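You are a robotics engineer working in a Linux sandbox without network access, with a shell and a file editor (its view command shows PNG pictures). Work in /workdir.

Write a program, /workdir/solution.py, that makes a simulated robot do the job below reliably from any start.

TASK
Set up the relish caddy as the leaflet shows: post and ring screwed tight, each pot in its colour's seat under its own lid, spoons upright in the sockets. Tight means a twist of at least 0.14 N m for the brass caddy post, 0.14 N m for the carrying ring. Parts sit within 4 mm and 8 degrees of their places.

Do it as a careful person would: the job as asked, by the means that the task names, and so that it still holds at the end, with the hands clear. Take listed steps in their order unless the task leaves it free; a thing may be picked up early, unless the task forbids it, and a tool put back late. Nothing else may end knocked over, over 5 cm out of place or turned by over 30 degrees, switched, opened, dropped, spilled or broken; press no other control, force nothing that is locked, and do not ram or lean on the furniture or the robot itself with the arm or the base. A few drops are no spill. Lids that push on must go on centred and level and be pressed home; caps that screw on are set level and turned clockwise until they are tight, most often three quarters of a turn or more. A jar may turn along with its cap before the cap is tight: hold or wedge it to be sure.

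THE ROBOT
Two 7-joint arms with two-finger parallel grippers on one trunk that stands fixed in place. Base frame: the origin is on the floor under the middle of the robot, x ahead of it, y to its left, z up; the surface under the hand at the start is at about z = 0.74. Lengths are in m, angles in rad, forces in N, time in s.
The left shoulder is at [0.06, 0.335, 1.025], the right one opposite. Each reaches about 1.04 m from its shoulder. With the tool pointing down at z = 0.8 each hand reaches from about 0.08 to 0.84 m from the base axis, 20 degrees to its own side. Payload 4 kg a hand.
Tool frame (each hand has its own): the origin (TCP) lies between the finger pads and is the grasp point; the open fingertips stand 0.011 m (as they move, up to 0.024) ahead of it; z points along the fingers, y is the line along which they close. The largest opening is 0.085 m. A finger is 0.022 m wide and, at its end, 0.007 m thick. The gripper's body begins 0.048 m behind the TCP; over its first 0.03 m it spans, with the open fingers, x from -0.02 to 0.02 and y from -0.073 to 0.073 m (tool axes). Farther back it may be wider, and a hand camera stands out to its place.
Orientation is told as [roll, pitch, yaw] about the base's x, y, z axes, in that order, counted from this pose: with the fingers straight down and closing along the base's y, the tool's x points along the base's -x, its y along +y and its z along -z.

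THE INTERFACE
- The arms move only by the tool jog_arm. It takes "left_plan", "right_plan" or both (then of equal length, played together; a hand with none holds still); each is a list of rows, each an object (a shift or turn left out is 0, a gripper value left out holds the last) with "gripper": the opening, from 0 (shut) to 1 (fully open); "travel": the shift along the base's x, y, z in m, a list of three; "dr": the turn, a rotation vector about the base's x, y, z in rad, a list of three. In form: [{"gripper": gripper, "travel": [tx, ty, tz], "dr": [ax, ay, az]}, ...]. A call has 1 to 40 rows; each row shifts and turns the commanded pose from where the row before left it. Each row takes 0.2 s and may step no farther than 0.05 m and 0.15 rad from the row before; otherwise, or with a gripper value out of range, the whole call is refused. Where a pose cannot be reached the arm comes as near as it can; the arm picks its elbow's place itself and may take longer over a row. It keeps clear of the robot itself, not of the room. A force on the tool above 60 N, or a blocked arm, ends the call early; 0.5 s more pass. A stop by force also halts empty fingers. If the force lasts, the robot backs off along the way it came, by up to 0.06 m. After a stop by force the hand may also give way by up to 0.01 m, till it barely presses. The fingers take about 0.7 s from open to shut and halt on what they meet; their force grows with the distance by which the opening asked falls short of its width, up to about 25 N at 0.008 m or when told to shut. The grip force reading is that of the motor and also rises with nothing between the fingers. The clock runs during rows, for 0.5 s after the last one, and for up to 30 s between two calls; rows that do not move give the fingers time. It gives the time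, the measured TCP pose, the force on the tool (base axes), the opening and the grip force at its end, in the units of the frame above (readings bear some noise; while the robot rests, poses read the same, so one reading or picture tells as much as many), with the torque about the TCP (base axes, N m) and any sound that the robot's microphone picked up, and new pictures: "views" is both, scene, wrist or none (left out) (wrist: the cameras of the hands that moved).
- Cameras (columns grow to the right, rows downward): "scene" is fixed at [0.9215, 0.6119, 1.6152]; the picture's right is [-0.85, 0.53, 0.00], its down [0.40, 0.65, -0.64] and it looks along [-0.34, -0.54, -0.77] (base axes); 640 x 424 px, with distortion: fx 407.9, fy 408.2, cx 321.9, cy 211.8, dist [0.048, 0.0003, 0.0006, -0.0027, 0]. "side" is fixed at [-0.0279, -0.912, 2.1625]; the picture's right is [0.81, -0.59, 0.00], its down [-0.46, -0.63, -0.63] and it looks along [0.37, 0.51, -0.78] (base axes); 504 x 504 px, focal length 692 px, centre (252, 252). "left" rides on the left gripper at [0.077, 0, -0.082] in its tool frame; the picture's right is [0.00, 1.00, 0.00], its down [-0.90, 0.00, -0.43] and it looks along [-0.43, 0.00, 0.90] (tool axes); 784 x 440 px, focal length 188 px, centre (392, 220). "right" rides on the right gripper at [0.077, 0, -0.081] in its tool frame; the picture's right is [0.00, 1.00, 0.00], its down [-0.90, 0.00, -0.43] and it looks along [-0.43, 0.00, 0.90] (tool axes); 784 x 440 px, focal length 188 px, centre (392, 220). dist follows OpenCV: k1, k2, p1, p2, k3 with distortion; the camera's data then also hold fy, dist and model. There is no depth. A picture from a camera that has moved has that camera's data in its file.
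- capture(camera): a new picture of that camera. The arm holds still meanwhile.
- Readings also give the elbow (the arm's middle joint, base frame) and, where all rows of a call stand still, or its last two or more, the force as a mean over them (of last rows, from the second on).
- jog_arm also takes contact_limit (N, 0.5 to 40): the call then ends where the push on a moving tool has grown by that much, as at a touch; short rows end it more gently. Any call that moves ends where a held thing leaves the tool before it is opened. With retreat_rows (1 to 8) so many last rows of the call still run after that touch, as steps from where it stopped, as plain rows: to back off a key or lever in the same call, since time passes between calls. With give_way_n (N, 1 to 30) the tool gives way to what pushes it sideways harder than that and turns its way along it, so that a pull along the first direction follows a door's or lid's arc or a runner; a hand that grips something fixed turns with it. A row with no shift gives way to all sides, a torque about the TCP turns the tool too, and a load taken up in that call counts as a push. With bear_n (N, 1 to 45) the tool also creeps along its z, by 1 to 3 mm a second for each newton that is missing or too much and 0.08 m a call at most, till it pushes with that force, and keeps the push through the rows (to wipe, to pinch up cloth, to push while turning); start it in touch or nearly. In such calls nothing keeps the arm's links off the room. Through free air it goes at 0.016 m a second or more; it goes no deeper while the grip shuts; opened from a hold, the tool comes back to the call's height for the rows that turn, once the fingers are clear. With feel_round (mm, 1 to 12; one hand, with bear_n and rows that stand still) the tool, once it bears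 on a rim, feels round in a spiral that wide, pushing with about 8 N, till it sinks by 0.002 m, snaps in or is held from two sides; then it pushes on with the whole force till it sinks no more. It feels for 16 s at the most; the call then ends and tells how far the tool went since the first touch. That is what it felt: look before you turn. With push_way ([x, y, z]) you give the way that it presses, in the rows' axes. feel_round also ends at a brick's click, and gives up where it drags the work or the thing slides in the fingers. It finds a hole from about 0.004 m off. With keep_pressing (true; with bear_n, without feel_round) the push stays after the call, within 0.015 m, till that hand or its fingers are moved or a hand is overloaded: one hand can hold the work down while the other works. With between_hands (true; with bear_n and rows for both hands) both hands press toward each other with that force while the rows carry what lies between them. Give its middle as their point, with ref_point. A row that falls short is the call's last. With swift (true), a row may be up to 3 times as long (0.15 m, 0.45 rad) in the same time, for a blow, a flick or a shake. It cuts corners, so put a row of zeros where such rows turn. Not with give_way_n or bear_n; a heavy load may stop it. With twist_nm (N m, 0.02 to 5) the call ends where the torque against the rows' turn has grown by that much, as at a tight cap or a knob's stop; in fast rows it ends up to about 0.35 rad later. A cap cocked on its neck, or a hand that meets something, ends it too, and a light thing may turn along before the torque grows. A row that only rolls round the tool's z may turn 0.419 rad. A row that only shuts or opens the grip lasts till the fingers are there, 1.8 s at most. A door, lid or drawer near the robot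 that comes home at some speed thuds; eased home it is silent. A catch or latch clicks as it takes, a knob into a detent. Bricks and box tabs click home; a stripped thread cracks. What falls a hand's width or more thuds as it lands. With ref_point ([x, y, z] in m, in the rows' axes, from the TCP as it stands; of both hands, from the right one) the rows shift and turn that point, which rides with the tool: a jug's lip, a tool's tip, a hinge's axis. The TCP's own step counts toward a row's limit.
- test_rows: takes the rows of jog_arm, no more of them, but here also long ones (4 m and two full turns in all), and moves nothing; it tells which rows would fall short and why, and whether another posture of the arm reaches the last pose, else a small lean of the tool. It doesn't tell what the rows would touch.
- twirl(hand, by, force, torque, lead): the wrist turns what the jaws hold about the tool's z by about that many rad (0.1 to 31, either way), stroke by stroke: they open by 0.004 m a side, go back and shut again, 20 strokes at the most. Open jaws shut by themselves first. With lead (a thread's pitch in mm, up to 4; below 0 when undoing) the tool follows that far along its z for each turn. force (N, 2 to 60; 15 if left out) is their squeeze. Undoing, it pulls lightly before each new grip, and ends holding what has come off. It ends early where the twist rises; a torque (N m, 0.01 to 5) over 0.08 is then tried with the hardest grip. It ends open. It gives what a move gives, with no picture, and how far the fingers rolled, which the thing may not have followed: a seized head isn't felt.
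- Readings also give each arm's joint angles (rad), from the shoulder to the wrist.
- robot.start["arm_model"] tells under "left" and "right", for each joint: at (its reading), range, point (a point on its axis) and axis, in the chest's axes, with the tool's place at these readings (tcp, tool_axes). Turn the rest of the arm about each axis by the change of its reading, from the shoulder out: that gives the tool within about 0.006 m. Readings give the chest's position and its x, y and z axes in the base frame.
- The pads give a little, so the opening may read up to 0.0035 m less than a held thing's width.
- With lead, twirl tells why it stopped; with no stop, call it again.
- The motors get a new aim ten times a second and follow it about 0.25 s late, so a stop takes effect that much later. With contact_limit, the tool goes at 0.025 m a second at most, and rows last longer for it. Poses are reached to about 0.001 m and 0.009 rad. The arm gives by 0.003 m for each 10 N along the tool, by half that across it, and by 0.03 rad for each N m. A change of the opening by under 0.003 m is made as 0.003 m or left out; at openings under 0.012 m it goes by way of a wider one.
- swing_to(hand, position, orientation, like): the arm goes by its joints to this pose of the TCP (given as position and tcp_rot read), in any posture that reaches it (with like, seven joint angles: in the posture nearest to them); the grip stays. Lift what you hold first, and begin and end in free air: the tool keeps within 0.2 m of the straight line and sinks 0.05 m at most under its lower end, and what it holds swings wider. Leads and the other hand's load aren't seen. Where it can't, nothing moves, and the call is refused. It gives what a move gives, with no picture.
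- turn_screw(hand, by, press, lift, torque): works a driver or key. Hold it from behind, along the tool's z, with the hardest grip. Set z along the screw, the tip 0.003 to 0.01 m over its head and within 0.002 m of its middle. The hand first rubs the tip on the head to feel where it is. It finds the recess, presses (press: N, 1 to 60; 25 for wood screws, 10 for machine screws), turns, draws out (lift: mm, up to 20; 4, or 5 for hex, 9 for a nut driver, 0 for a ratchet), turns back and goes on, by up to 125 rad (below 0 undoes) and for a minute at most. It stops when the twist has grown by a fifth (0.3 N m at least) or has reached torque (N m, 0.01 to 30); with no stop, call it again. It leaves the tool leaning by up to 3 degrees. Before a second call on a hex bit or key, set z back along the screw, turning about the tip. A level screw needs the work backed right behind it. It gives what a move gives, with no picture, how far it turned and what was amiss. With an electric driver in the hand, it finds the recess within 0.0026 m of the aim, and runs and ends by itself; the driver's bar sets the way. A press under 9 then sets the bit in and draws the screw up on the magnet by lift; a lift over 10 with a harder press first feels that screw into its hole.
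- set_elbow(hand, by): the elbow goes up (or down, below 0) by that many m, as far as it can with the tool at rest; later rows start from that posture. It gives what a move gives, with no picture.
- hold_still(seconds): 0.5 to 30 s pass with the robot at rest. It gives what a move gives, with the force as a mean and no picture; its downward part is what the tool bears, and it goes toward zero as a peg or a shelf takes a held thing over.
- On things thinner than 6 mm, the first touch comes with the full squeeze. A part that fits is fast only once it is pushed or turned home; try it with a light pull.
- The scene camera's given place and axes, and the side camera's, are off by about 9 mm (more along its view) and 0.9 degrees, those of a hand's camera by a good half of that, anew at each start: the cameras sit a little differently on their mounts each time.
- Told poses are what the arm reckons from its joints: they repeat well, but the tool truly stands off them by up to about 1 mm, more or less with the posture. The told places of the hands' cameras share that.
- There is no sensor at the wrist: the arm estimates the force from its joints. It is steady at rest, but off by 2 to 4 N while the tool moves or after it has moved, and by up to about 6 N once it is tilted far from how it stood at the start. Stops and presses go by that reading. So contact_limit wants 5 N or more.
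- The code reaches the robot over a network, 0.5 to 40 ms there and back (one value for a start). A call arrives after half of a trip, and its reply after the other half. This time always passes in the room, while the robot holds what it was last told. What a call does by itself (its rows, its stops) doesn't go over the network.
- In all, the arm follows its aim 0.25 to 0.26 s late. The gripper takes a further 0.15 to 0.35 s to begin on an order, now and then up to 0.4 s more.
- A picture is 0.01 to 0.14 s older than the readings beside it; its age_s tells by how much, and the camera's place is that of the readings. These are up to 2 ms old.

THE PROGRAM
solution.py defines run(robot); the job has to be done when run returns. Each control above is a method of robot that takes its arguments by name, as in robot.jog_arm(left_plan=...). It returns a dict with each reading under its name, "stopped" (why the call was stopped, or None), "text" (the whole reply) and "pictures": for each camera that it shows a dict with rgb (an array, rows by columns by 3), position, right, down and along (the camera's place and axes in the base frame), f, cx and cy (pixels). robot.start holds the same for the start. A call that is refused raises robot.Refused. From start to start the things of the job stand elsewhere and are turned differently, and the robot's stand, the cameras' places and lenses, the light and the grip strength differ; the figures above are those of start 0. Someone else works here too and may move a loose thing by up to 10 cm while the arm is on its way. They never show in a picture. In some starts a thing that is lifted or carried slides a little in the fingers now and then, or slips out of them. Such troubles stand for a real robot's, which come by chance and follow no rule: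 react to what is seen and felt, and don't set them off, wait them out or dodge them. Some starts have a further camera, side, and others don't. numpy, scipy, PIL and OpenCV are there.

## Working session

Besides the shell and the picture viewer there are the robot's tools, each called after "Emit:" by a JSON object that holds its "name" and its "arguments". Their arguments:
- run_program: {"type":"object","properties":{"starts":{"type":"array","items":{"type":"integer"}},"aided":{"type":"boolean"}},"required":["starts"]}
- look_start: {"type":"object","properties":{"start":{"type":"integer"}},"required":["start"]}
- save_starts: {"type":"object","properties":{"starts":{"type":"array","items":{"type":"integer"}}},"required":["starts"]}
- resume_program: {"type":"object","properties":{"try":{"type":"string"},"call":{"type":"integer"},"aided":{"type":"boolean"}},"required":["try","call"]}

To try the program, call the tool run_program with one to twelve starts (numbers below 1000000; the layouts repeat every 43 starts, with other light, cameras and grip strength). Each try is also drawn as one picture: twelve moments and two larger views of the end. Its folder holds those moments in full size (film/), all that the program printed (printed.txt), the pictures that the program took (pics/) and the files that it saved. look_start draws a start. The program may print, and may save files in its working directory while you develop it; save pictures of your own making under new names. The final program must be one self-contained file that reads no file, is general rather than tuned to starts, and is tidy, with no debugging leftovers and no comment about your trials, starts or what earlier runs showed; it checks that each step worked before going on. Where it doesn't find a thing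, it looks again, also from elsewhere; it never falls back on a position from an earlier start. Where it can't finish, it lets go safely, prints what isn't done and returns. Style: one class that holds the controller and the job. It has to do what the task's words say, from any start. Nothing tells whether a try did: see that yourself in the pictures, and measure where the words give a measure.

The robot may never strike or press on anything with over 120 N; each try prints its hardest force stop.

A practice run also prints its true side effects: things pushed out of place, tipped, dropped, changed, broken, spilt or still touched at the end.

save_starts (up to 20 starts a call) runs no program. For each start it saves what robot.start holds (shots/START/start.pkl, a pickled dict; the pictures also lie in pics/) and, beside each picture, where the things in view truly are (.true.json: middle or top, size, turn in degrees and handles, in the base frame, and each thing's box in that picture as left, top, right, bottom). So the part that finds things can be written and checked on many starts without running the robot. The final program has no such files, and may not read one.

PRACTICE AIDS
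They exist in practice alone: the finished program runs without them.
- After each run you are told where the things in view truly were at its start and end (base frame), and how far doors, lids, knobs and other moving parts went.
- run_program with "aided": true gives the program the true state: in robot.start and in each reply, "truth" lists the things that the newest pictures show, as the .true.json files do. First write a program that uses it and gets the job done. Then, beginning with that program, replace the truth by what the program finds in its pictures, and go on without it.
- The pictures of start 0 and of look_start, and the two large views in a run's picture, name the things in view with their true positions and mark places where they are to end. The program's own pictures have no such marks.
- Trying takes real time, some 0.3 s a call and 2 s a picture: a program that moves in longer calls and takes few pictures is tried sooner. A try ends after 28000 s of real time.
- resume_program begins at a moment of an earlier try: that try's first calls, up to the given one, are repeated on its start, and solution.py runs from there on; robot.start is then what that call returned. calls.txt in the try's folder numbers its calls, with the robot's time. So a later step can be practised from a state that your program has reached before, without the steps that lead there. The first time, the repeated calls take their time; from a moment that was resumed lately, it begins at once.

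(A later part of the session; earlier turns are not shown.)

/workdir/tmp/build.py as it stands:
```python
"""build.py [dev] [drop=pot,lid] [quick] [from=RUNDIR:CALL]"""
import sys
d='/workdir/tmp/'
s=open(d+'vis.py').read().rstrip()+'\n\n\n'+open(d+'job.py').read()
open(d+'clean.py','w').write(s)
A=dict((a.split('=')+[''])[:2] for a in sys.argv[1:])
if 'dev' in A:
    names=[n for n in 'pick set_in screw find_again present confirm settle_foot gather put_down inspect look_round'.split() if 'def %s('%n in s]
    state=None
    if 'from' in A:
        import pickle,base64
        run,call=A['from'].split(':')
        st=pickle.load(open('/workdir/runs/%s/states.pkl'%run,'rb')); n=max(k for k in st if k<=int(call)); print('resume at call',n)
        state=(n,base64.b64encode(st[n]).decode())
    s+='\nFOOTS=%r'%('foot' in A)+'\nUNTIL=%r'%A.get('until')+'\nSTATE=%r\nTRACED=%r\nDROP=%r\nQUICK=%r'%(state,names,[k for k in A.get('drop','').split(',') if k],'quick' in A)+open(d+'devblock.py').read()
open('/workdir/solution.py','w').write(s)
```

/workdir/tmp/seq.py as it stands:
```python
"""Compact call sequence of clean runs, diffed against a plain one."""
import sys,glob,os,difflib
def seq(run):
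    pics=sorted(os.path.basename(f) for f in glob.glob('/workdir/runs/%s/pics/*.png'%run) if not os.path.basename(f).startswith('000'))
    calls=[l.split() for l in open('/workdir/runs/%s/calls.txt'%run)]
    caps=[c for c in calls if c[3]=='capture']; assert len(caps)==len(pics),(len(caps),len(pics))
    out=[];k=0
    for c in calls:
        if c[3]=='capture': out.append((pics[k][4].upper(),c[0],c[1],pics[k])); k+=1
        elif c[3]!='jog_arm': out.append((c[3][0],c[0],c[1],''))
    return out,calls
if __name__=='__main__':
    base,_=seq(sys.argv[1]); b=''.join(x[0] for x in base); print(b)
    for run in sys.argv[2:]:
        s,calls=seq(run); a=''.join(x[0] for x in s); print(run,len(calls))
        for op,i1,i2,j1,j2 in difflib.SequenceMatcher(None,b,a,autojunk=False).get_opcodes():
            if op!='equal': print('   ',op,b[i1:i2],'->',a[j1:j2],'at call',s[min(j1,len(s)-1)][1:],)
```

```bash
cd /workdir; sed -n 420,800p tmp/job.py
```

```text
        match = self.best_match(part, views, poses, shifts, slack, 8)
        if match.score.merit < part.kind.least:
            return False
        if views[0].mount.margin < 10:
            slack[2] = 0
            poses = [(at_height(match.p, height), match.R) for height in ([z] if part.mounted else [TABLE, TRAY])]
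            matches = [self.best_match(part, views, [pose], lattice(0.01, 0.001), slack, 1) for pose in poses]
            match = max(matches, key=lambda found: found.score.merit)
        else:
            match.p = at_height(match.p, z)
        return self.adopt(part, match, strictness)

    def seek_fallen(self, views, part, centre, half):
        """Searches a square for a part that rests in any attitude: in its place, on the table or on other parts."""
        sort, best = part.kind, Record(score=Record(merit=0.0))
        shifts, tiles = tiling(centre, (half, half), 0.003 if sort is TURNTABLE else 0.002)
        slack = [0.01, 0.01, 0.008, 0.2, 0.2, 0.2]
        rests = [(pitch, level) for count in (slice(3), slice(3, None))
                 for level in (0.742, 0.755, 0.768) for pitch in sort.pitches[count]]
        if sort is SPOON:
            part.shape, slack = stray_spoon_model(), [0.01, 0.01, 0.005, 0.1, 0.1, 0.2]
        else:
            rests.insert(0, (0, TABLE + sort.seat))
        for pitch, level in rests:
            borne = [tile for tile in tiles if level < TRAY or self.gap(at_height(tile, level)[None]) < 0.045]
            poses = [(tile + p, R) for p, R in resting_poses(part, pitch, level) for tile in borne]
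            match = self.best_match(part, views, poses, shifts, slack, 5, widths=(5, 4, 3, 2, 1.5, 1.5))
            if match.score.merit > best.score.merit and match.score.share > 0.5 and lowest(match) > TABLE - 0.008:
                best = match
            if best.score.merit > (0.48 if sort is SPOON else 0.68):
                break
        return self.adopt(part, best, 0.8 if sort is SPOON else 1.0)

    def survey(self, hand, parts):
        """Looks over this hand's side of the table, from more and more places, while any of the parts is missing."""
        area, views = ((0.62, 0.30 if hand == 'left' else -0.16), (0.21, 0.40)), []
        for place in STATIONS[hand]:
            if all(part.p is not None for part in parts):
                break
            views.append(self.look_from(hand, [*place, 0.96], attitude(20 if hand == 'left' else -5)))
            for part in parts:
                if part.p is None and len(views) > 1 and not self.seek(views[-2:], part, *area):
                    self.seek(views[-1:], part, *area, 1.2)
        return views

    def calibrate(self, hand, parts, views):
        """Finds how the camera truly sits on the hand, from views of the same parts at different headings.

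        Parts that the calibrated views don't confirm are forgotten.
        """
        mount, seeds = self.mounts[hand], []
        for view in views:
            seeds.append([])
            for part in parts:
                slack = [0.01, 0.01, 0.008, 0.02, 0.02, 0.1 * bool(part.kind.period)]
                seed = self.best_match(part, [view], [(part.p, part.R)], lattice(0.026, 0.002), slack, 1,
                                       widths=(5, 4, 3, 2, 1.5))
                seeds[-1].append(seed if seed.score.merit > 0.45 and seed.score.share > 0.6 else None)
        if sum(any(row) for row in seeds) < 5:
            return False
        fit(parts, views, [0.02, 0.02, 0, 0, 0, 0.1], parts, (2, 2, 2, 1.5, 1.5, 1.5),
            mount_slack=[0.006] * 3 + [0.01] * 3, seeds=seeds)
        mount.margin = 7
        scores = [support(views, part, parts) for part in parts]
        for part, score in zip(parts, scores):
            if score.merit < part.kind.least:
                part.p = None
        return np.median([score.edges for score in scores]) > 0.45

    def get_to_know(self, hand, parts, hub, poses):
        """Calibrates this hand's camera on the parts that it finds at once, then looks again for the others."""
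        for _ in range(3):
            self.mounts[hand] = Record(p=MOUNT_PLACE, R=MOUNT_AXES, margin=17)
            for part in parts:
                part.p = None
            views = self.survey(hand, parts)
            places = [part.p for part in hub if part.p is not None]
            if not places:
                continue
            views += [self.look_from(hand, np.median(places, 0) + offset, attitude(yaw, tilt))
                      for offset, yaw, tilt in poses]
            if not self.calibrate(hand, [part for part in parts if part.p is not None], views):
                continue
            self.survey(hand, parts)
            if all(part.p is not None for part in parts):
                centre = np.mean([part.p for part in hub], 0)
                self.tray_spots[hand] = [centre] + [centre + share * (part.p - centre)
                                                    for share in (0.5, 0.9) for part in hub]
                return views
        missing = ', '.join(part.name for part in parts if part.p is None)
        raise RuntimeError(f'could not find: {missing}' if missing else f'the {hand} camera could not be calibrated')

    def find_spoons(self, views):
        """Finds the rack of spoons, which stands behind the pots."""
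        rack, centre = self.rack, np.median([pot.p for pot in self.pots], 0)
        for side in (0.0, -0.08, 0.08):
            if self.seek(views, rack, centre[:2] + [0.08, 0], (0.045, 0.09)):
                for spoon, x in zip(self.spoons, RACK_HOLES):
                    spoon.p, spoon.R = rack.p + 1e-3 * x * rack.R[:, 0], rack.R
                rack.shape = tray_model(153.5, 42, -236, rack_pieces())
                rack.R = rack.R if (centre - rack.p) @ rack.R[:, 1] < 0 else spin(180) @ rack.R
                return
            views = [self.look_from('right', centre + [0.07, side + y, 0.15], attitude(0, 30)) for y in (-0.06, 0.06)]
        raise RuntimeError('could not find the spoons')

    def locate_left_tray(self):
        """The post and the ring stand on two pins of the left tray, which tell where its rim runs."""
        span = self.post.p - self.ring.p
        if abs(np.linalg.norm(span) - 0.15) < 0.005:
            self.left_tray.R = spin(bearing(span))
            self.left_tray.p = self.ring.p + span / 2 - 0.038 * self.left_tray.R[:, 1]

    def find_again(self, part):
        """Finds a part that was moved or has fallen: round where it last was, then farther and farther off."""
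        last = middle(part)
        if part.kind is SPOON and self.stands_in_hole(part):
            return
        places = [(part.kind.hand, last, half) for half in ((0.13,) if part.kind is SPOON else (0.11, 0.20))]
        places += [('left' if spot[1] > 0.1 else 'right', spot, 0.13)
                   for spot in sorted(SEARCH_SPOTS, key=lambda spot: np.linalg.norm(spot - last))]
        for hand, centre, half in places:
            self.rest(OTHER[hand])
            if not self.search(hand, part, centre, half):
                continue
            close = half < 0.15 and np.linalg.norm((middle(part) - centre)[:2]) < 0.05
            if close or self.search(hand, part, middle(part), 0.02):
                return
        raise RuntimeError(f'the {part.name} is lost')

    def search(self, hand, part, centre, half):
        """Looks down on a square from four sides, and tells whether the part is in it."""
        upright = part is self.foot or part is self.turntable and part.mounted
        if not upright:
            part.p, part.mounted = None, False
        height = 0.22 if half > 0.15 else 0.165 if part.kind is POST else 0.125
        views = self.look_over(hand, centre, height, True) + self.look_over(hand, centre, height)
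        if upright:
            return self.seek(views, part, centre[:2], (half, half))
        found = self.seek_fallen(views, part, centre[:2], half)
        if found:
            self.classify(part)
        return found

    def stands_in_hole(self, spoon):
        """Tells whether a spoon stands in its socket or in the rack, under the place where it last was."""
        last, socket = middle(spoon), self.place_of(spoon)
        holes = [self.rack.p + 1e-3 * x * self.rack.R[:, 0] for x in RACK_HOLES] + [socket] * int(spoon.berth.any())
        hole = min(holes, key=lambda place: np.linalg.norm((place - last)[:2]))
        if spoon.fallen or np.linalg.norm((hole - last)[:2]) > 0.03:
            return False
        spoon.p, spoon.R, spoon.shape = hole, spin(bearing(spoon.R[:, 0])), spoon_model(BURIED)
        if hole is socket:
            spoon.mounted = True
            spoon.mounted = self.sits_right(spoon, self.look_round(middle(spoon)))
            return spoon.mounted
        p, R = grasp_pose(spoon, 0, SPOON.tilt)
        view = self.look_from('right', p + 0.085 * UP, R)
        poses = [(hole, spin(angle)) for angle in range(0, 180, 15)]
        match = self.best_match(spoon, [view], poses, lattice(0.003, 0.001), [0.003, 0.003, 0, 0.03, 0.03, 0.2], 3)
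        return self.adopt(spoon, match, 1.2)

    def classify(self, part):
        """Notes whether a part that was found sits in its place, stands level on the table or tray, or has fallen."""
        if part.kind is SPOON:
            part.berth = np.zeros(3)
        level = TRAY if part.p[2] > (TABLE + TRAY) / 2 else TABLE
        part.mounted = self.carrier(part).mounted and self.in_place(part)
        part.fallen = not part.mounted and (abs(part.p[2] - level) > 0.003 or angle_between(part.R[:, 2], UP) > 5)
        if not part.fallen:
            part.p = self.place_of(part) if part.mounted else at_height(middle(part), level)
            part.R = aligning(part.R[:, 2], UP) @ part.R

    def check_neighbours(self, view, part):
        """Notices loose parts nearby that have been moved."""
        for other in self.known(part):
            loose = not other.mounted and not other.fallen and other.kind not in (SPOON, TRAYWARE)
            if loose and np.linalg.norm(other.p - part.p) < 0.2:
                score = support([view], other, self.known())
                if score.share > 0.7 and score.tint < 0.6:
                    self.seek([view], other, other.p[:2], (0.12, 0.12), 1.2)

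    def measure_load(self, hand, views):
        """Measures how the held part sits between the fingers. Gives how far it has slid since the last measure."""
        load, (p, R) = self.load[hand], self.pose(hand)
        part, before = load.part, middle(load.part)
        pivot = p + reach_of_tips(self.opening(hand)) * R[:, 2]
        swings = [turn(np.radians(angle) * R[:, 1]) for angle in (0, -5, 5, -10, 10, -16, 16, -23, 23)]
        poses = [(pivot + swing @ (part.p - pivot), swing @ part.R) for swing in swings]
        slack = [0.003, 0.001, 0.003, 0.004, 0.04, 0.05 * bool(part.kind.period)]
        slides = lattice(0.018, 0.001, R[:, 0], R[:, 2]) - 0.014 * UP
        kept = self.best_match(part, views, poses[:1], np.zeros((1, 3)), slack, 1, about=(p, R))
        slid = self.best_match(part, views, poses, slides, slack, 4, about=(p, R))
        moved = slid.score.merit > max(kept.score.merit + 0.04, part.kind.least)
        self.adopt(part, slid if moved else kept, 0.7)
        load.p, load.R = (part.p - p) @ R, R.T @ part.R
        return np.linalg.norm(middle(part) - before)

    # Taking and putting down

    def choose_grasp(self, part):
        """The heading and lean at which the hand can take a standing part with room to spare."""
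        sort, hand = part.kind, part.kind.hand
        own = bearing(part.R[:, 0])
        if sort is RING:
            yaws = [(own - 30) % 180 + 30]
        elif sort is TURNTABLE:
            yaws = [(own - 15) % 90 + 15]
        elif hand == 'left':
            yaws = [30, 60, 90, 120, 150, 180]
        else:
            yaws = [0, 10, -10, 20, -20, 30, -30, 45, -45, 60, -60, -75, -90]
        options = []
        for tilt in (0, 15, 30) if sort is FOOT else (sort.tilt,):
            for yaw in yaws:
                p, R = grasp_pose(part, yaw, tilt)
                if within_reach(hand, p + 0.02 * UP, R):
                    points = self.swept(hand, [(p + z * UP, R) for z in (0, 0.012, 0.025)], sort.width + sort.play)
                    options.append((min(self.gap(points, part), 0.004), -len(options), yaw, tilt))
        return max(options)[2:] if options and max(options)[0] > 0 else None

    def close_on(self, hand, part, width):
        """Shuts the fingers, and tells whether they hold the part by the expected width."""
        self.grip(hand, 0)
        if not max(width - 0.0035, 0.87 * width) < self.opening(hand) < min(width + 0.0035, 1.3 * width):
            return False
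        if part.kind is SPOON:
            part.shape = spoon_model()
        p, R = self.pose(hand)
        spot = part.p + part.kind.spot * part.R[:, 2]
        self.load[hand] = Record(part=part, p=(part.p - p) @ R - [0, (spot - p) @ R[:, 1], 0], R=R.T @ part.R)
        part.mounted = False
        return True

    def pick(self, part):
        """Takes hold of a standing part, looking again above it and with the fingers round it."""
        sort, hand = part.kind, part.kind.hand
        hover = UP * (sort.top - sort.spot + sort.depth + 0.022)
        for _ in range(4):
            grasp = self.choose_grasp(part)
            if grasp is None:
                return False
            planned, R = grasp_pose(part, *grasp)
            if not self.travel(hand, planned + hover, R, sort.width + sort.play):
                return False
            view = self.look(hand)
            if not self.track([view], part):
                if sort is SPOON or not self.seek([view], part, part.p[:2], (0.12, 0.12), 1.2):
                    return False
                continue
            self.check_neighbours(view, part)
            fresh = self.choose_grasp(part)
            if fresh is None or abs(fresh[0] - grasp[0]) > 8:
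                continue
            p, R = grasp_pose(part, *fresh)
            if np.linalg.norm(p - planned) > 0.01:
                continue
            self.move(hand, p + hover - 0.01 * UP, R)
            if self.move(hand, p, R, 0.005, contact_limit=9) and self.still_there(part, self.look(hand)):
                if self.close_on(hand, part, sort.width):
                    return True
                self.grip(hand, sort.width + sort.play)
            self.shift(hand, hover, step=0.015)
        return False

    def lift(self, hand):
        """Raises what the hand has taken, and sets it back if it doesn't stay firm between the fingers."""
        part, start = self.load[hand].part, self.aim[hand][0]
        firm = self.shift(hand, 0.03 * UP, step=0.01) and self.holding(hand)
        if firm and part.kind not in (RING, SPOON):
            firm = self.measure_load(hand, [self.look(hand)]) < 0.009
        if not firm and self.holding(hand):
            self.move(hand, start, step=0.003, contact_limit=7)
            self.release(hand, part)

    def release(self, hand, part):
        """Opens the fingers and draws them back along their own line."""
        sort = part.kind
        self.load[hand] = None
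        self.grip(hand, max(sort.width, self.opening(hand)) + sort.play)
        self.shift(hand, -self.aim[hand][1][:, 2] * (sort.top - sort.spot + sort.depth + 0.015), step=0.015)

    def holds(self, part, hand):
        """The ways in which a hand can reach a fallen part. A spoon may be pinched askew: it swings into line."""
        sort, axis, floor = part.kind, part.R[:, 2], max(lowest(part), TABLE)
        leaning = axis[2] > 0.7
        girths = [(*sort.grasp, 1 if sort is RING else None)] if leaning else sort.girths
        yaws = bearing(part.R[:, 0] if leaning else axis) + np.arange(0, 360, 10)
        for (rank, (spot, width, own)), yaw, tilt in product(enumerate(girths), yaws, (0, -15, 15, -30, 30, -45)):
            R = attitude(yaw, tilt)
            closing = R[:, 1] - (R[:, 1] @ axis) * axis if own is None else (R[:, 1] @ part.R[:, own]) * part.R[:, own]
            skew = angle_between(R[:, 1], closing)
            if np.linalg.norm(closing) < (0.75 if sort is SPOON else 0.9) or tilt == 30 and not leaning:
                continue
            if sort is not SPOON:
                R, skew = aligning(R[:, 1], closing) @ R, 0
            p = grasp_point(part, R, spot, width)
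            sunk = floor + 0.001 - (p + hand_points(width) @ R.T)[:, 2].min()
            p, centre = p + max(sunk, 0) * UP, part.p + spot * axis
            if within_reach(hand, p + 0.03 * UP, R):
                swing = aligning(closing, R[:, 1])
                yield Record(hand=hand, p=p, R=R, tilt=tilt, skew=skew, width=width, centre=centre,
                             held=Record(p=centre + swing @ (part.p - centre), R=swing @ part.R),
                             opening=width + (0.010 + 0.0003 * skew if sort is SPOON else min(sort.play, 0.016)),
                             stands=rank == 0 and self.stands_up(part, hand, swing @ axis @ R),
                             grounded=sunk > -0.003 and centre[2] < floor + 0.012)

    def cost_of(self, hold, part):
        """Favours square holds with room to spare that can stand the part up and have not failed before."""
        p, R = hold.p, hold.R
        way_in = [(p - min(back, 0.045) * R[:, 2] + max(back - 0.045, 0) * UP, R) for back in np.arange(13) * 0.0075]
        gap = self.gap(self.swept(hold.hand, way_in, hold.opening), part if part.kind is SPOON else None)
        swung = self.gap(hold.held.p + part.shape.skin @ hold.held.R.T, part) if hold.skew > 5 else 0
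        failures = sum(np.linalg.norm(p - old.p) < 0.015 and np.abs(R - old.R).max() < 0.3 for old in self.failed_holds)
        return (5e4 * max(0.0035 - gap, 0) + 300 * failures + 100 * (not hold.stands) + 50 * (swung < 0)
                + 150 * (hold.hand != part.kind.hand) + 0.3 * abs(hold.tilt) + 0.1 * hold.skew ** 2
                + 1e3 * abs(R[2, 1]) * hold.width + 300 * np.linalg.norm(hold.centre - middle(part)))

    @staticmethod
    def righting_tilt(axis):
        """The lean of the tool that stands a part upright, from the part's axis in the tool's frame."""
        return -np.degrees(np.arctan2(axis[0], -axis[2]))

    def stands_up(self, part, hand, axis):
        """Whether the hand can lean far enough to stand the part up; a lid falls upright from far over."""
        tilt = self.righting_tilt(axis)
        if part.kind is SPOON:
            return hand == SPOON.hand and part.berth.any() and 15 < tilt < 52
        return abs(tilt) < (105 if part.kind is LID else 52)

    def gather(self, part):
        """Takes up a fallen part and puts it down handier than it was; a spoon that can be righted is kept."""
        holds = [hold for hand in SHOULDER for hold in self.holds(part, hand)]
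        if not holds:
            raise RuntimeError(f'the {part.name} is out of reach')
        hold = min(holds, key=lambda option: self.cost_of(option, part))
        hand, back = hold.hand, -0.045 * hold.R[:, 2]
        self.rest(OTHER[hand])
        if not self.travel(hand, hold.p + back, hold.R, hold.opening):
            self.failed_holds.append(hold)
            return
        if self.move(hand, hold.p + back / 4, hold.R, 0.005, contact_limit=8):
            if self.move(hand, hold.p, hold.R, 0.002, contact_limit=6) and hold.grounded:
                self.shift(hand, -0.008 * UP, step=0.002, contact_limit=6)
        error = self.pose(hand)[0] - hold.p
        arrived = np.linalg.norm(error[:2]) < 0.006 and error[2] < 0.005
        if arrived and hold.grounded:
            self.shift(hand, 0.0007 * UP)
        part.p, part.R = hold.held.p, hold.held.R
        if not (arrived and self.close_on(hand, part, hold.width)):
            self.failed_holds.append(hold)
            if self.opening(hand) < 0.002:
                self.empty_places.append(middle(part))
            self.grip(hand, hold.opening)
            self.shift(hand, back, step=0.015)
            return
        part.fallen = False
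        self.shift(hand, 0.03 * UP, step=0.01)
        if self.holding(hand) and not (part.kind is SPOON and hold.stands):
            self.put_down(hand, hold.stands)

    def spot_merit(self, hand, spot, pose, upright):
        """Favours free spots on the part's own tray, not tried before, where it can also be taken up again."""
        load, (p, R) = self.load[hand], pose
        part, top = load.part, R @ load.R[:, 2]
        astray = abs(wrap(bearing(-R[:, 2] if upright else top) - bearing(SHOULDER[part.kind.hand] - spot)))
        if not within_reach(hand, p + 0.04 * UP, R) or astray > 100 and not upright:
            return -np.inf
        centre = at_height(spot, TRAY + 0.02)
        room = self.gap(centre[None], part) - 0.2 * np.linalg.norm(spot - self.tray_spots[part.kind.hand][0])
        gap = self.clearance(hand, [pose, (p - 0.04 * R[:, 2], R)], self.opening(hand) + part.kind.play)
        if not upright:
            righting_hand = centre + hand_points(part.kind.width + 0.016) @ attitude(bearing(top), -45).T
            gap = min(gap, self.gap(righting_hand, part))
        tried = sum(np.linalg.norm(spot - old) < 0.02 for old in part.spots_tried)
        return min(gap, 0.008) + 0.1 * room - (1e-5 if upright else 1e-4) * astray - 0.003 * tried

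    def put_down(self, hand, upright):
        """Sets the held part on a free spot, best on its tray: upright, or lying with its top toward its arm."""
        load, options = self.load[hand], []
        part, axis = load.part, load.R[:, 2]
        tilt = self.righting_tilt(axis)
```

```bash
cd /workdir; sed -n 800,1200p tmp/job.py
```

```text
        tilt = self.righting_tilt(axis)
        if upright:
            tilt = np.clip(tilt, -52, 52)
        else:
            tilt = np.clip(tilt - np.copysign(90, tilt), -25, 20) * (abs(axis[1]) < 0.5)
        for spot, yaw in product(self.tray_spots[part.kind.hand] + SPARE_SPOTS, range(0, 360, 15)):
            R = attitude(yaw, tilt)
            laid = Record(p=np.zeros(3), R=R @ load.R, shape=part.shape, kind=part.kind)
            p = at_height(spot - middle(laid), TRAY - lowest(laid)) - R @ load.p
            options.append((self.spot_merit(hand, spot, (p, R), upright), spot, p, R))
        merit, spot, p, R = max(options, key=lambda option: option[0])
        if merit == -np.inf:
            raise RuntimeError(f'there is no place to put the {part.name} down')
        part.spots_tried.append(spot)
        if not self.travel(hand, p + 0.035 * UP, R):
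            p, R = self.aim[hand][0] + (TRAY - lowest(part)) * UP, self.aim[hand][1]
        if self.holding(hand):
            self.move(hand, p - 0.008 * UP, R, 0.004, contact_limit=7)
        self.release(hand, part)

    # Setting in

    def carrier(self, part):
        """The part that this one goes on."""
        if part.kind is LID:
            return self.pots[COLOURS.index(part.name.split()[0])]
        return self.foot if part is self.turntable else self.post if part is self.ring else self.turntable

    def place_of(self, part):
        """Where the base of a part belongs, by the latest measure of what carries it."""
        base = self.carrier(part)
        offset = base.R @ part.berth if base is self.turntable else 0
        return at_height(base.p + offset, TABLE + part.kind.seat - PITCH * THREAD_TURNS * part.tight)

    def in_place(self, part, match=None):
        """Whether the part, or a match for it, stands upright in its place."""
        match = match or part
        error = middle(match, part.kind) - self.place_of(part) - part.kind.top / 2 * UP
        level = angle_between(match.R[:, 2], UP) < (8 if part.kind is SPOON else 5)
        return level and abs(error[2]) < 0.003 and np.linalg.norm(error[:2]) < 0.007

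    def carrying_pose(self, hand, base, yaw):
        """The tool's pose at which the held part stands upright with its base at the given point."""
        load, R = self.load[hand], self.aim[hand][1]
        R = aligning(R @ load.R[:, 2], UP) @ R
        R = spin(yaw - yaw_of(hand, R)) @ R
        return base - R @ load.p, R

    def heading_for(self, part):
        """The tool's heading while the part is set in; a threaded part leaves the wrist room to turn clockwise."""
        if part.kind in (POT, LID):
            return self.facing(part.berth)
        return self.front() + 20 if part.kind is SPOON else 40 if part is self.turntable else 290

    def line_up(self, view):
        """Shifts a view by the little that it differs from the one in which the turntable was measured."""
        view.mount = Record(**vars(view.mount))
        fit([self.turntable], [view], [0] * 6, self.known(), mount_slack=[0.002] * 3 + [0.003] * 3)
        return view

    def measure_place(self, part, own, across):
        """Measures what the part is to go on, and tells whether it was seen."""
        table = self.turntable
        if part is table:
            return self.still_there(self.foot, across)
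        if not self.track([own], table) and not self.seek([own, across], table, table.p[:2], (0.12, 0.12)):
            return False
        self.line_up(across)
        if part.kind in (RING, LID):
            self.track([own, across], self.carrier(part), 0.002)
        return True

    def set_in(self, part):
        """Lines the held part up over its place and lowers it. Tells whether it went all the way in."""
        sort, hand = part.kind, part.kind.hand
        for nudge in NUDGES:
            yaw = self.heading_for(part)
            planned, R = self.carrying_pose(hand, self.place_of(part) + (sort.lead + 0.024) * UP, yaw)
            if not (self.travel(hand, planned, R) and self.holding(hand)):
                return False
            across = self.look_across(OTHER[hand], self.place_of(part) + (0.024 + sort.top / 2) * UP)
            own = self.look(hand)
            if not (self.holding(hand) and self.measure_place(part, own, across)):
                return False
            slid = self.measure_load(hand, [own, across])
            mouth = self.place_of(part) + (sort.lead + 0.004) * UP + spin(yaw) @ [*nudge, 0] * 1e-3
            p, R = self.carrying_pose(hand, mouth, yaw)
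            if np.linalg.norm((p - planned)[:2]) > 0.012 or slid > 0.009:
                self.rest(OTHER[hand])
                continue
            if self.move(hand, p, R, 0.005, contact_limit=7):
                for _ in range(3):
                    error = (mouth - part.p) * [1, 1, 0]
                    if np.linalg.norm(error) < 0.0004:
                        break
                    self.shift(hand, 0.6 * error)
                self.shift(hand, -(sort.lead + 0.008) * UP, step=0.003, contact_limit=7)
            if not self.holding(hand):
                return False
            if part.p[2] < TABLE + sort.seat + (0.016 if sort is SPOON else 0.0025):
                part.p, part.mounted = self.place_of(part), True
                return True
            self.move(hand, at_height(self.aim[hand][0], planned[2]), step=0.01)
        return False

    def sits_right(self, part, views):
        """Tells whether the views show the part in its place. A spoon may lean, and mirrors the colours round it."""
        slack = [0.003, 0.003, 0.003, 0.04, 0.04, 0.2 * bool(part.kind.period)]
        leans = [np.zeros(3)] + [0.06 * way(heading) for heading in range(0, 360, 60) if part.kind is SPOON]
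        poses = [(self.place_of(part), turn(lean) @ aligning(part.R[:, 2], UP) @ part.R) for lean in leans]
        match = self.best_match(part, views, poses, lattice(0.002, 0.001), slack, 3)
        if not match.score.merit:
            return False
        evidence = match.score.edges if part.kind is SPOON else match.score.merit
        return evidence > 0.75 * part.kind.least and self.in_place(part, match)

    def look_round(self, point):
        """Views of a point on the caddy from both sides and from above, lined up with each other."""
        views = []
        for hand in 'right', 'left':
            self.rest(OTHER[hand])
            views.append(self.look_across(hand, point + 0.04 * way(130 * SIDE[hand]) + 0.03 * UP))
        views += self.look_over('left', point, 0.2)
        if not self.track(views[-2:], self.turntable):
            self.find_again(self.turntable)
        self.rest('left')
        return [self.line_up(view) for view in views]

    def confirm(self, part):
        """Checks with both cameras that a released part sits in its place."""
        hand = part.kind.hand
        own = self.look(hand)
        across = self.look_across(OTHER[hand], self.place_of(part) + (0.024 + part.kind.top / 2) * UP)
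        self.rest(OTHER[hand])
        self.track([own], self.turntable)
        return (self.sits_right(part, [own, self.line_up(across)])
                or self.sits_right(part, self.look_round(middle(part))))

    def install(self, part):
        """Tries to bring a part to its place, and finds out where it is if it doesn't get there."""
        hand = part.kind.hand
        part.attempts += 1
        if part.attempts > 10 or part.tight:
            raise RuntimeError(f'the {part.name} does not go into its place')
        if not part.fallen or np.linalg.norm((middle(part) - self.foot.p)[:2]) > 0.16:
            self.make_way(part)
        if part.fallen or self.choose_grasp(part) is None:
            self.gather(part)
        elif self.pick(part):
            self.lift(hand)
        if self.holding(hand) and self.set_in(part):
            if part.kind in (POST, RING):
                self.screw(part)
            elif part.kind is SPOON:
                self.face(part)
            self.release(hand, part)
            part.done = self.confirm(part)
        if not part.done:
            self.drop_everything()
            part.mounted = False
            self.find_again(part)
            part.done = part.mounted and part.tight == (part.kind in (POST, RING))

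    def drop_everything(self):
        """Puts down what a hand still holds, with the other hand out of the way."""
        for hand in SHOULDER:
            if self.holding(hand):
                self.rest(OTHER[hand])
                self.put_down(hand, self.load[hand].part.kind is not SPOON)
            self.load[hand] = None

    # The stand

    def suits_foot(self, place, spare):
        """Whether the left hand can turn the ring over a place, and the turntable has room there.

        The leaflet stands behind the line of the spoon rack.
        """
        return (place[0] + spare < self.rack.p[0] - 0.025
                and within_reach('left', at_height(place, 0.955 + spare), attitude(40))
                and self.gap(place + 1e-3 * circle(24, 98), self.foot) > 0.012 + spare)

    def settle_foot(self):
        """Measures the foot from above, and draws it to the nearest suitable place if it doesn't stand on one."""
        foot = self.foot
        foot.mounted = False
        for _ in range(6):
            tilt = 0 if within_reach('left', at_height(foot.p, 0.86), attitude(40)) else 15
            view = self.look_from('left', at_height(foot.p, 0.86), attitude(40, tilt))
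            if not self.track([view], foot):
                self.find_again(foot)
                continue
            places = foot.p + sorted(lattice(0.14, 0.004), key=np.linalg.norm)
            goal = next((place for place in places if self.suits_foot(place, 0.012)), None)
            if goal is None or self.suits_foot(foot.p, 0):
                foot.mounted = foot.done = True
                return
            if self.pick(foot):
                self.shift('left', 0.004 * UP)
                self.shift('left', (goal - foot.p) * [1, 1, 0], step=0.005)
                self.shift('left', -0.007 * UP, step=0.002, contact_limit=12)
                foot.p = at_height(foot.p, TABLE)
                self.release('left', foot)
        raise RuntimeError('the foot could not be set on a suitable place')

    def tight(self):
        """Tries the thread with the twist asked for. The fingers end open."""
        reply = self.robot.twirl(hand='left', by=0.8, force=40, torque=TWIST, lead=1e3 * PITCH)
        self.note('left', reply)
        return 'rose to the torque' in reply['text']

    def grip_anew(self, part):
        """Lets go of a threaded part, winds the wrist back, looks whether the caddy has shifted, and grips again."""
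        sort, hand, axis = part.kind, 'left', part.p
        yaw = 290 - (290 - bearing(part.R[:, 0])) % sort.period if sort.period else 290
        self.grip(hand, 0.056 if sort is RING else 0.038, bound=True)
        self.move(hand, *grasp_pose(part, yaw, 0))
        seen = self.track([self.look(hand)], self.turntable)
        shifted = seen and np.linalg.norm((self.turntable.p - axis)[:2]) > 0.0025
        part.p = at_height(self.turntable.p, axis[2]) if shifted else axis
        if shifted:
            self.move(hand, *grasp_pose(part, yaw, 0))
        self.grip(hand, 0, bound=True)
        return abs(self.opening(hand) - sort.width) < 0.0035

    def screw(self, part):
        """Turns the held part down its thread, stroke by stroke, till it is tight."""
        hand, turned, full = 'left', 0.0, 360 * THREAD_TURNS
        self.rest('right')
        part.p = self.aim[hand][0] + self.aim[hand][1] @ self.load[hand].p
        self.load[hand] = None
        while turned < full + 1080:
            (p, R), yaw = self.aim[hand], yaw_of(hand, self.aim[hand][1])
            stroke = min(yaw - 50, full - turned if turned < full - 5 else np.inf)
            angles = np.linspace(0, stroke, int(stroke / 8.3) + 2)[1:]
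            poses = [(part.p + spin(-a) @ (p - part.p) - UP * PITCH * a / 360, spin(-a) @ R) for a in angles]
            free = self.follow(hand, poses, bound=True, twist_nm=0.4)
            turned += yaw - yaw_of(hand, self.aim[hand][1])
            part.tight = bool(turned > full - 5 or not free) and self.tight()
            part.p = at_height(part.p, TABLE + part.kind.seat - PITCH * min(turned / 360, THREAD_TURNS))
            part.R = spin(yaw_of(hand, self.aim[hand][1]))
            if part.tight:
                return
            if not self.grip_anew(part):
                break
        self.release(hand, part)
        raise RuntimeError(f'the {part.name} does not get tight')

    # The load

    def front(self):
        """The heading at which the right hand works best on the turntable."""
        return min(bearing(self.turntable.p - SHOULDER['right']) - 15, 42)

    def facing(self, berth):
        """The heading from a place on the turntable toward its middle."""
        return self.front() + wrap(bearing(-self.turntable.R @ berth) - self.front())

    def cage_pose(self, heading, z):
        """The right hand's pose with its fingertips on both sides of the socket that faces the heading."""
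        R = attitude((heading + self.front()) / 2, 30)
        socket = at_height(self.turntable.p, z) - SOCKET_RADIUS * way(heading)
        return socket - R[:, 2] * (reach_of_tips(0.018) - 0.004), R

    def holds_spoon(self, socket):
        return any(spoon.mounted and np.allclose(spoon.berth, socket) for spoon in self.spoons)

    def watch_turntable(self):
        """Measures the turntable from the front."""
        place = at_height(self.turntable.p, 0.885) - 0.075 * way(self.front())
        if not self.track([self.look_from('right', place, attitude(self.front(), 20))], self.turntable):
            self.find_again(self.turntable)

    def present(self, berth, heading, tolerance):
        """Turns the turntable gently, by a socket between the fingers, till a place on it faces the heading."""
        hand, low = 'right', TABLE + 0.043
        for _ in range(6):
            needed = wrap(heading - self.facing(berth))
            if abs(needed) < tolerance:
                return
            front = self.front()
            handiest = front - np.clip(needed, -100, 100) / 2
            start = self.facing(min((socket for socket in SOCKETS if abs(self.facing(socket) - front) < 58),
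                                    key=lambda near: abs(self.facing(near) - handiest) + 30 * self.holds_spoon(near)))
            end = np.clip(start + needed, front - 55, front + 55)
            if not self.travel(hand, *self.cage_pose(start, low + 0.045), 0.026):
                continue
            if self.move(hand, *self.cage_pose(start, low), 0.005, contact_limit=8):
                self.grip(hand, 0.018)
                arc = np.linspace(start, end, int(abs(end - start) / 2.4) + 2)[1:]
                self.follow(hand, [self.cage_pose(a, low) for a in arc])
                self.grip(hand, 0.026)
                moved = Record(p=self.turntable.p, R=spin(end - start) @ self.turntable.R, score=Record(merit=1.0))
                self.adopt(self.turntable, moved)
            self.shift(hand, -0.06 * self.aim[hand][1][:, 2], step=0.015)
            self.watch_turntable()
        raise RuntimeError('the turntable does not turn as it should')

    def face(self, spoon):
        """Turns a spoon in its socket, stroke by stroke, till its bowl lies along the line that the leaflet shows."""
        hand, least, most = 'right', self.facing(spoon.berth) - 55, self.front() + 25
        self.load[hand], spoon.R = None, spin(bearing(spoon.R[:, 0]))
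        needed = wrap(bearing(self.turntable.R[:, 0]) - bearing(spoon.R[:, 0]), 180)
        count = int(np.ceil((abs(needed) - 2) / max(most - least, 20)))
        for _ in range(count):
            yaws = (least + most) / 2 + needed / count * np.linspace(-0.5, 0.5, 9)
            poses = [grasp_pose(spoon, yaw, SPOON.tilt) for yaw in yaws]
            self.grip(hand, 0.016, bound=True)
            self.move(hand, *poses[0], step=0.005)
            self.grip(hand, 0, bound=True)
            if abs(self.opening(hand) - SPOON.width) > 0.002 or not self.follow(hand, poses[1:], bound=True):
                return
            spoon.R = spin(needed / count) @ spoon.R

    # The job

    def make_way(self, part):
        """Gets the place of a part ready for it."""
        self.rest(OTHER[part.kind.hand])
        if part is self.turntable:
            self.settle_foot()
        elif part.kind in (POT, LID):
            self.present(part.berth, self.front(), 12)
        elif part.kind is SPOON:
            heading = self.front() + 45
            empty = [socket for socket in SOCKETS if not self.holds_spoon(socket)]
            part.berth = min(empty, key=lambda socket: (heading + 20 - self.facing(socket)) % 360)
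            self.present(part.berth, heading, 10)

    def prepare(self):
        """Finds all the parts and calibrates both hand cameras."""
        for hand in SHOULDER:
            if self.now[f'{hand}_joint angles'][6] < 0:
                self.take_up_posture(hand)
        self.rest('left')
        views = self.get_to_know('right', self.pots + self.lids, self.pots + self.lids, [
            ([0, 0, 0.145], -170, 0), ([0, 0, 0.145], -85, 0), ([0, 0, 0.145], 0, 0),
            ([0.03, 0, 0.12], 25, 30), ([0.11, -0.06, 0.15], 0, 30), ([0.11, 0.06, 0.15], 0, 30)])
        self.find_spoons(views[-2:])
        self.rest('right')
        self.get_to_know('left', self.parts[:4], [self.turntable], [
            ([0, 0, 0.135], 280, 0), ([0, 0, 0.135], 195, 0), ([0, 0, 0.135], 110, 0), ([0.03, -0.08, 0.145], 25, 0)])
        self.locate_left_tray()

    def urgency(self, part):
        """Orders the parts of a step: one that is begun, then the nearest; stubborn ones and fallen spoons last."""
        return (part.kind is SPOON and part.fallen, part.attempts if part.attempts > 3 else -min(part.attempts, 1),
                np.linalg.norm(part.p - self.foot.p))

    def assemble(self):
        """Installs what is not yet in place, in the leaflet's order."""
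        for group in [self.turntable], [self.post], [self.ring], self.pots, self.lids, self.spoons:
            while not all(part.done for part in group):
                self.install(min((part for part in group if not part.done), key=self.urgency))

    def inspect(self):
        """Tells whether the whole load still sits in its place; a lid that does so vouches for its pot."""
        views = self.look_round(at_height(self.turntable.p, 0.84))
        for part in self.spoons + self.lids + self.pots:
            if part.kind is POT and self.lids[self.pots.index(part)].done:
                continue
            if not (self.sits_right(part, views) or self.sits_right(part, self.look_round(middle(part)))):
                part.mounted = False
                self.find_again(part)
                part.done = part.mounted
        return all(part.done for part in self.parts)

    def let_go(self):
        """Puts down what is held and draws both hands back."""
        for step in self.drop_everything, lambda: self.rest('right'), lambda: self.rest('left'):
            try:
                step()
            except (RuntimeError, self.robot.Refused) as trouble:
                print('Trouble while letting go:', trouble)

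    def run(self):
        try:
            self.prepare()
            for _ in range(3):
                self.assemble()
                if self.inspect():
                    break
        except (RuntimeError, self.robot.Refused) as trouble:
            print('Stopped:', trouble)
        self.let_go()
        undone = [part.name for part in self.parts if not part.done]
        print('Not done: ' + ', '.join(undone) if undone else 'The caddy is set up.')


def run(robot):
    RelishCaddy(robot).run()
```

```bash
cd /workdir; ls start0/pics; ls runs/040_start132; cat runs/040_start132/printed.txt | head -30; grep " SP " runs/041_start75/log.txt | tail -40
```

```text
000_left.json
000_left.png
000_right.json
000_right.png
000_scene.json
000_scene.png
000_side.json
000_side.png
calls.txt
film
film.png
pics
printed.txt
solution.py
The caddy is set up.
379 693s   SP face o16/16.1 q7 2.27 F[2.3 2.8 -1.0] 0:t0,y63 tt -104.0
381 695s   SP face o0/5.9 q7 2.45 F[0.9 3.0 -1.0] 0:t0,y64 tt -104.0
383 698s   SP face o16/16.1 q7 1.58 F[-0.3 1.6 1.0] 0:t2,y31 tt -104.0
385 701s   SP face o0/5.9 q7 2.43 F[1.3 2.8 0.4] 0:t2,y33 tt -104.0
387 704s   SP release o34/34.1 q7 1.54 F[0.3 2.6 -0.1] 0:t4,y0 tt -103.0
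395 716s   SP present o18/18.0 q7 1.76 F[0.5 2.0 -1.6] 0:t4,y0 tt -103.0
397 725s   SP present o26/26.0 q7 2.68 F[-0.6 1.6 -1.3] 0:t5,y-12 tt -18.0
414 751s   SP face o16/16.1 q7 2.19 F[0.9 3.6 -0.4] 0:t5,y-11 270:t3,y-23 tt -18.0
416 754s   SP face o0/5.9 q7 1.64 F[-0.9 1.4 -0.1] 0:t5,y-11 270:t1,y-23 tt -18.0
418 757s   SP release o34/34.1 q7 2.12 F[1.1 2.5 -1.1] 0:t5,y-11 270:t2,y-1 tt -18.0
426 770s   SP present o18/18.0 q7 1.78 F[-0.4 2.5 -0.2] 0:t5,y-11 270:t2,y-1 tt -18.0
428 780s   SP present o26/26.0 q7 2.72 F[1.5 2.3 -1.3] 0:t5,y-12 270:t4,y-6 tt 73.0
448 810s   SP face o16/16.1 q7 2.29 F[0.6 2.5 -1.0] 0:t5,y-12 270:t5,y-6 180:t2,y67 tt 73.0
450 812s   SP face o0/5.9 q7 2.36 F[0.1 2.1 0.7] 0:t5,y-12 270:t5,y-6 180:t1,y67 tt 73.0
452 815s   SP face o16/16.1 q7 1.57 F[0.8 0.1 -0.1] 0:t5,y-11 270:t5,y-5 180:t2,y33 tt 72.0
454 818s   SP face o0/5.9 q7 2.34 F[-1.6 3.0 -1.2] 0:t5,y-11 270:t5,y-5 180:t2,y33 tt 72.0
456 821s   SP release o34/34.1 q7 1.54 F[0.9 0.6 -1.9] 0:t5,y-11 270:t5,y-6 180:t0,y-1 tt 73.0
464 833s   SP present o18/18.0 q7 1.78 F[1.1 1.2 1.3] 0:t5,y-11 270:t5,y-6 180:t0,y-1 tt 73.0
466 844s   SP present o26/26.0 q7 2.70 F[-0.2 0.6 -0.7] 0:t5,y-12 270:t5,y-12 180:t4,y-5 tt 163.0
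483 873s   SP face o16/16.1 q7 2.26 F[-0.5 2.2 -1.0] 0:t5,y-12 270:t5,y-12 180:t4,y-5 90:t4,y-24 tt 163.0
485 876s   SP face o0/5.9 q7 1.70 F[-0.8 1.6 -1.3] 0:t5,y-12 270:t5,y-12 180:t4,y-5 90:t4,y-24 tt 163.0
487 879s   SP release o34/34.1 q7 2.20 F[1.7 2.6 -0.2] 0:t5,y-11 270:t5,y-11 180:t4,y-4 90:t4,y-1 tt 163.0
502 914s   SP END 0:t5,y-11 270:t5,y-11 180:t4,y-4 90:t4,y-1 tt 163.0
```

View /workdir/start0/pics/000_scene.png

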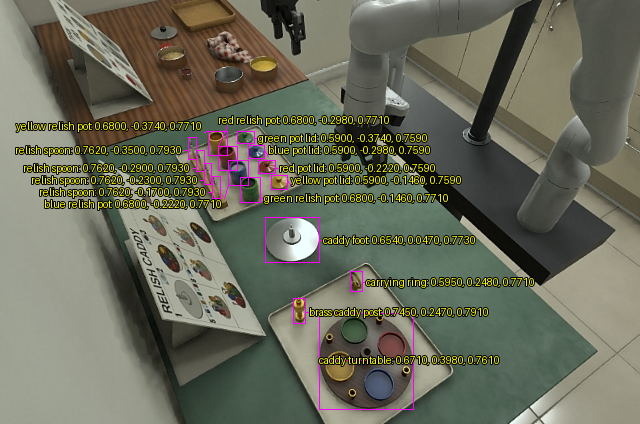

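```bash
cd /workdir; cp tmp/job.py tmp/job_face.py; cp tmp/job_v37.py tmp/job.py; python3 tmp/build.py; cmp solution.py tmp/final_037.py && echo same; python3 tmp/seq.py 037_start73 040_start132 040_start90 040_start93 | head -80; cat tmp/cs.py | head -30
```

```text
same
RRRRRRRRLLLLLLLLLLRLLRLLLRLLLLLLtLRLLRLLLLLLLLtLRRRRRLRRLRRRRRLRRLRRRRLRRLRRRRRLRRLRRRLRRLRRRRRLRRLRRRRLRRLRRRRRLRRLRRLRRLRRRLRRLRRRLRRLRRRLRRLRLLL
040_start132 559
    insert  -> RL at call ('48', '118.1', '060_right.png')
    insert  -> LLLLLL at call ('59', '135.6', '074_left.png')
    insert  -> LR at call ('540', '1073.9', '589_left.png')
040_start90 600
    insert  -> LLLLLLLLLLLL at call ('43', '107.9', '055_left.png')
    insert  -> LLLLLLL at call ('93', '231.2', '113_left.png')
    insert  -> Lt at call ('152', '372.6', '180_left.png')
    insert  -> LR at call ('580', '1144.8', '629_left.png')
040_start93 557
    insert  -> RR at call ('3', '8.3', '004_right.png')
    insert  -> sRRRRRRR at call ('290', '631.4', '')
import sys,cv2,numpy as np
sys.path.insert(0,'/workdir/tmp')
from seq import seq
out=sys.argv[1]; ims=[]
for spec in sys.argv[2:]:
    run,a,n=spec.split(':'); s=[x for x in seq(run)[0] if x[3] and int(x[1])>=int(a)][:int(n)]
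    for x in s:
        im=cv2.resize(cv2.imread('/workdir/runs/%s/pics/%s'%(run,x[3]))[:380,60:724],None,fx=.56,fy=.56,interpolation=cv2.INTER_AREA)
        cv2.putText(im,'%s %s c%s %ss'%(run[-2:],x[0],x[1],x[2]),(4,14),0,.45,(0,255,255),1); ims.append(im)
while len(ims)%4: ims.append(0*ims[0])
cv2.imwrite(out,np.vstack([np.hstack(ims[i:i+4]) for i in range(0,len(ims),4)]))
```

```bash
cd /workdir; python3 tmp/cs.py tmp/a.png 040_start132:36:16; python3 tmp/cs.py tmp/b.png 040_start90:38:16 040_start90:88:12;  python3 tmp/cs.py tmp/c.png 040_start93:280:12; sed -n 280,300p runs/040_start93/calls.txt | cut -c1-220
```

```text
280 618.1 s capture
281 619.0 s jog_arm
282 621.3 s jog_arm
283 621.3 s capture
284 623.0 s jog_arm
285 624.3 s jog_arm
286 624.3 s capture
287 626.5 s jog_arm
288 627.2 s jog_arm
289 629.0 s jog_arm
290 631.4 s swing_to
291 635.9 s jog_arm
292 643.2 s jog_arm
293 643.2 s capture
294 644.7 s jog_arm
295 644.7 s capture
296 650.3 s jog_arm
297 650.3 s capture
298 652.2 s jog_arm
299 652.2 s capture
300 656.0 s jog_arm
```

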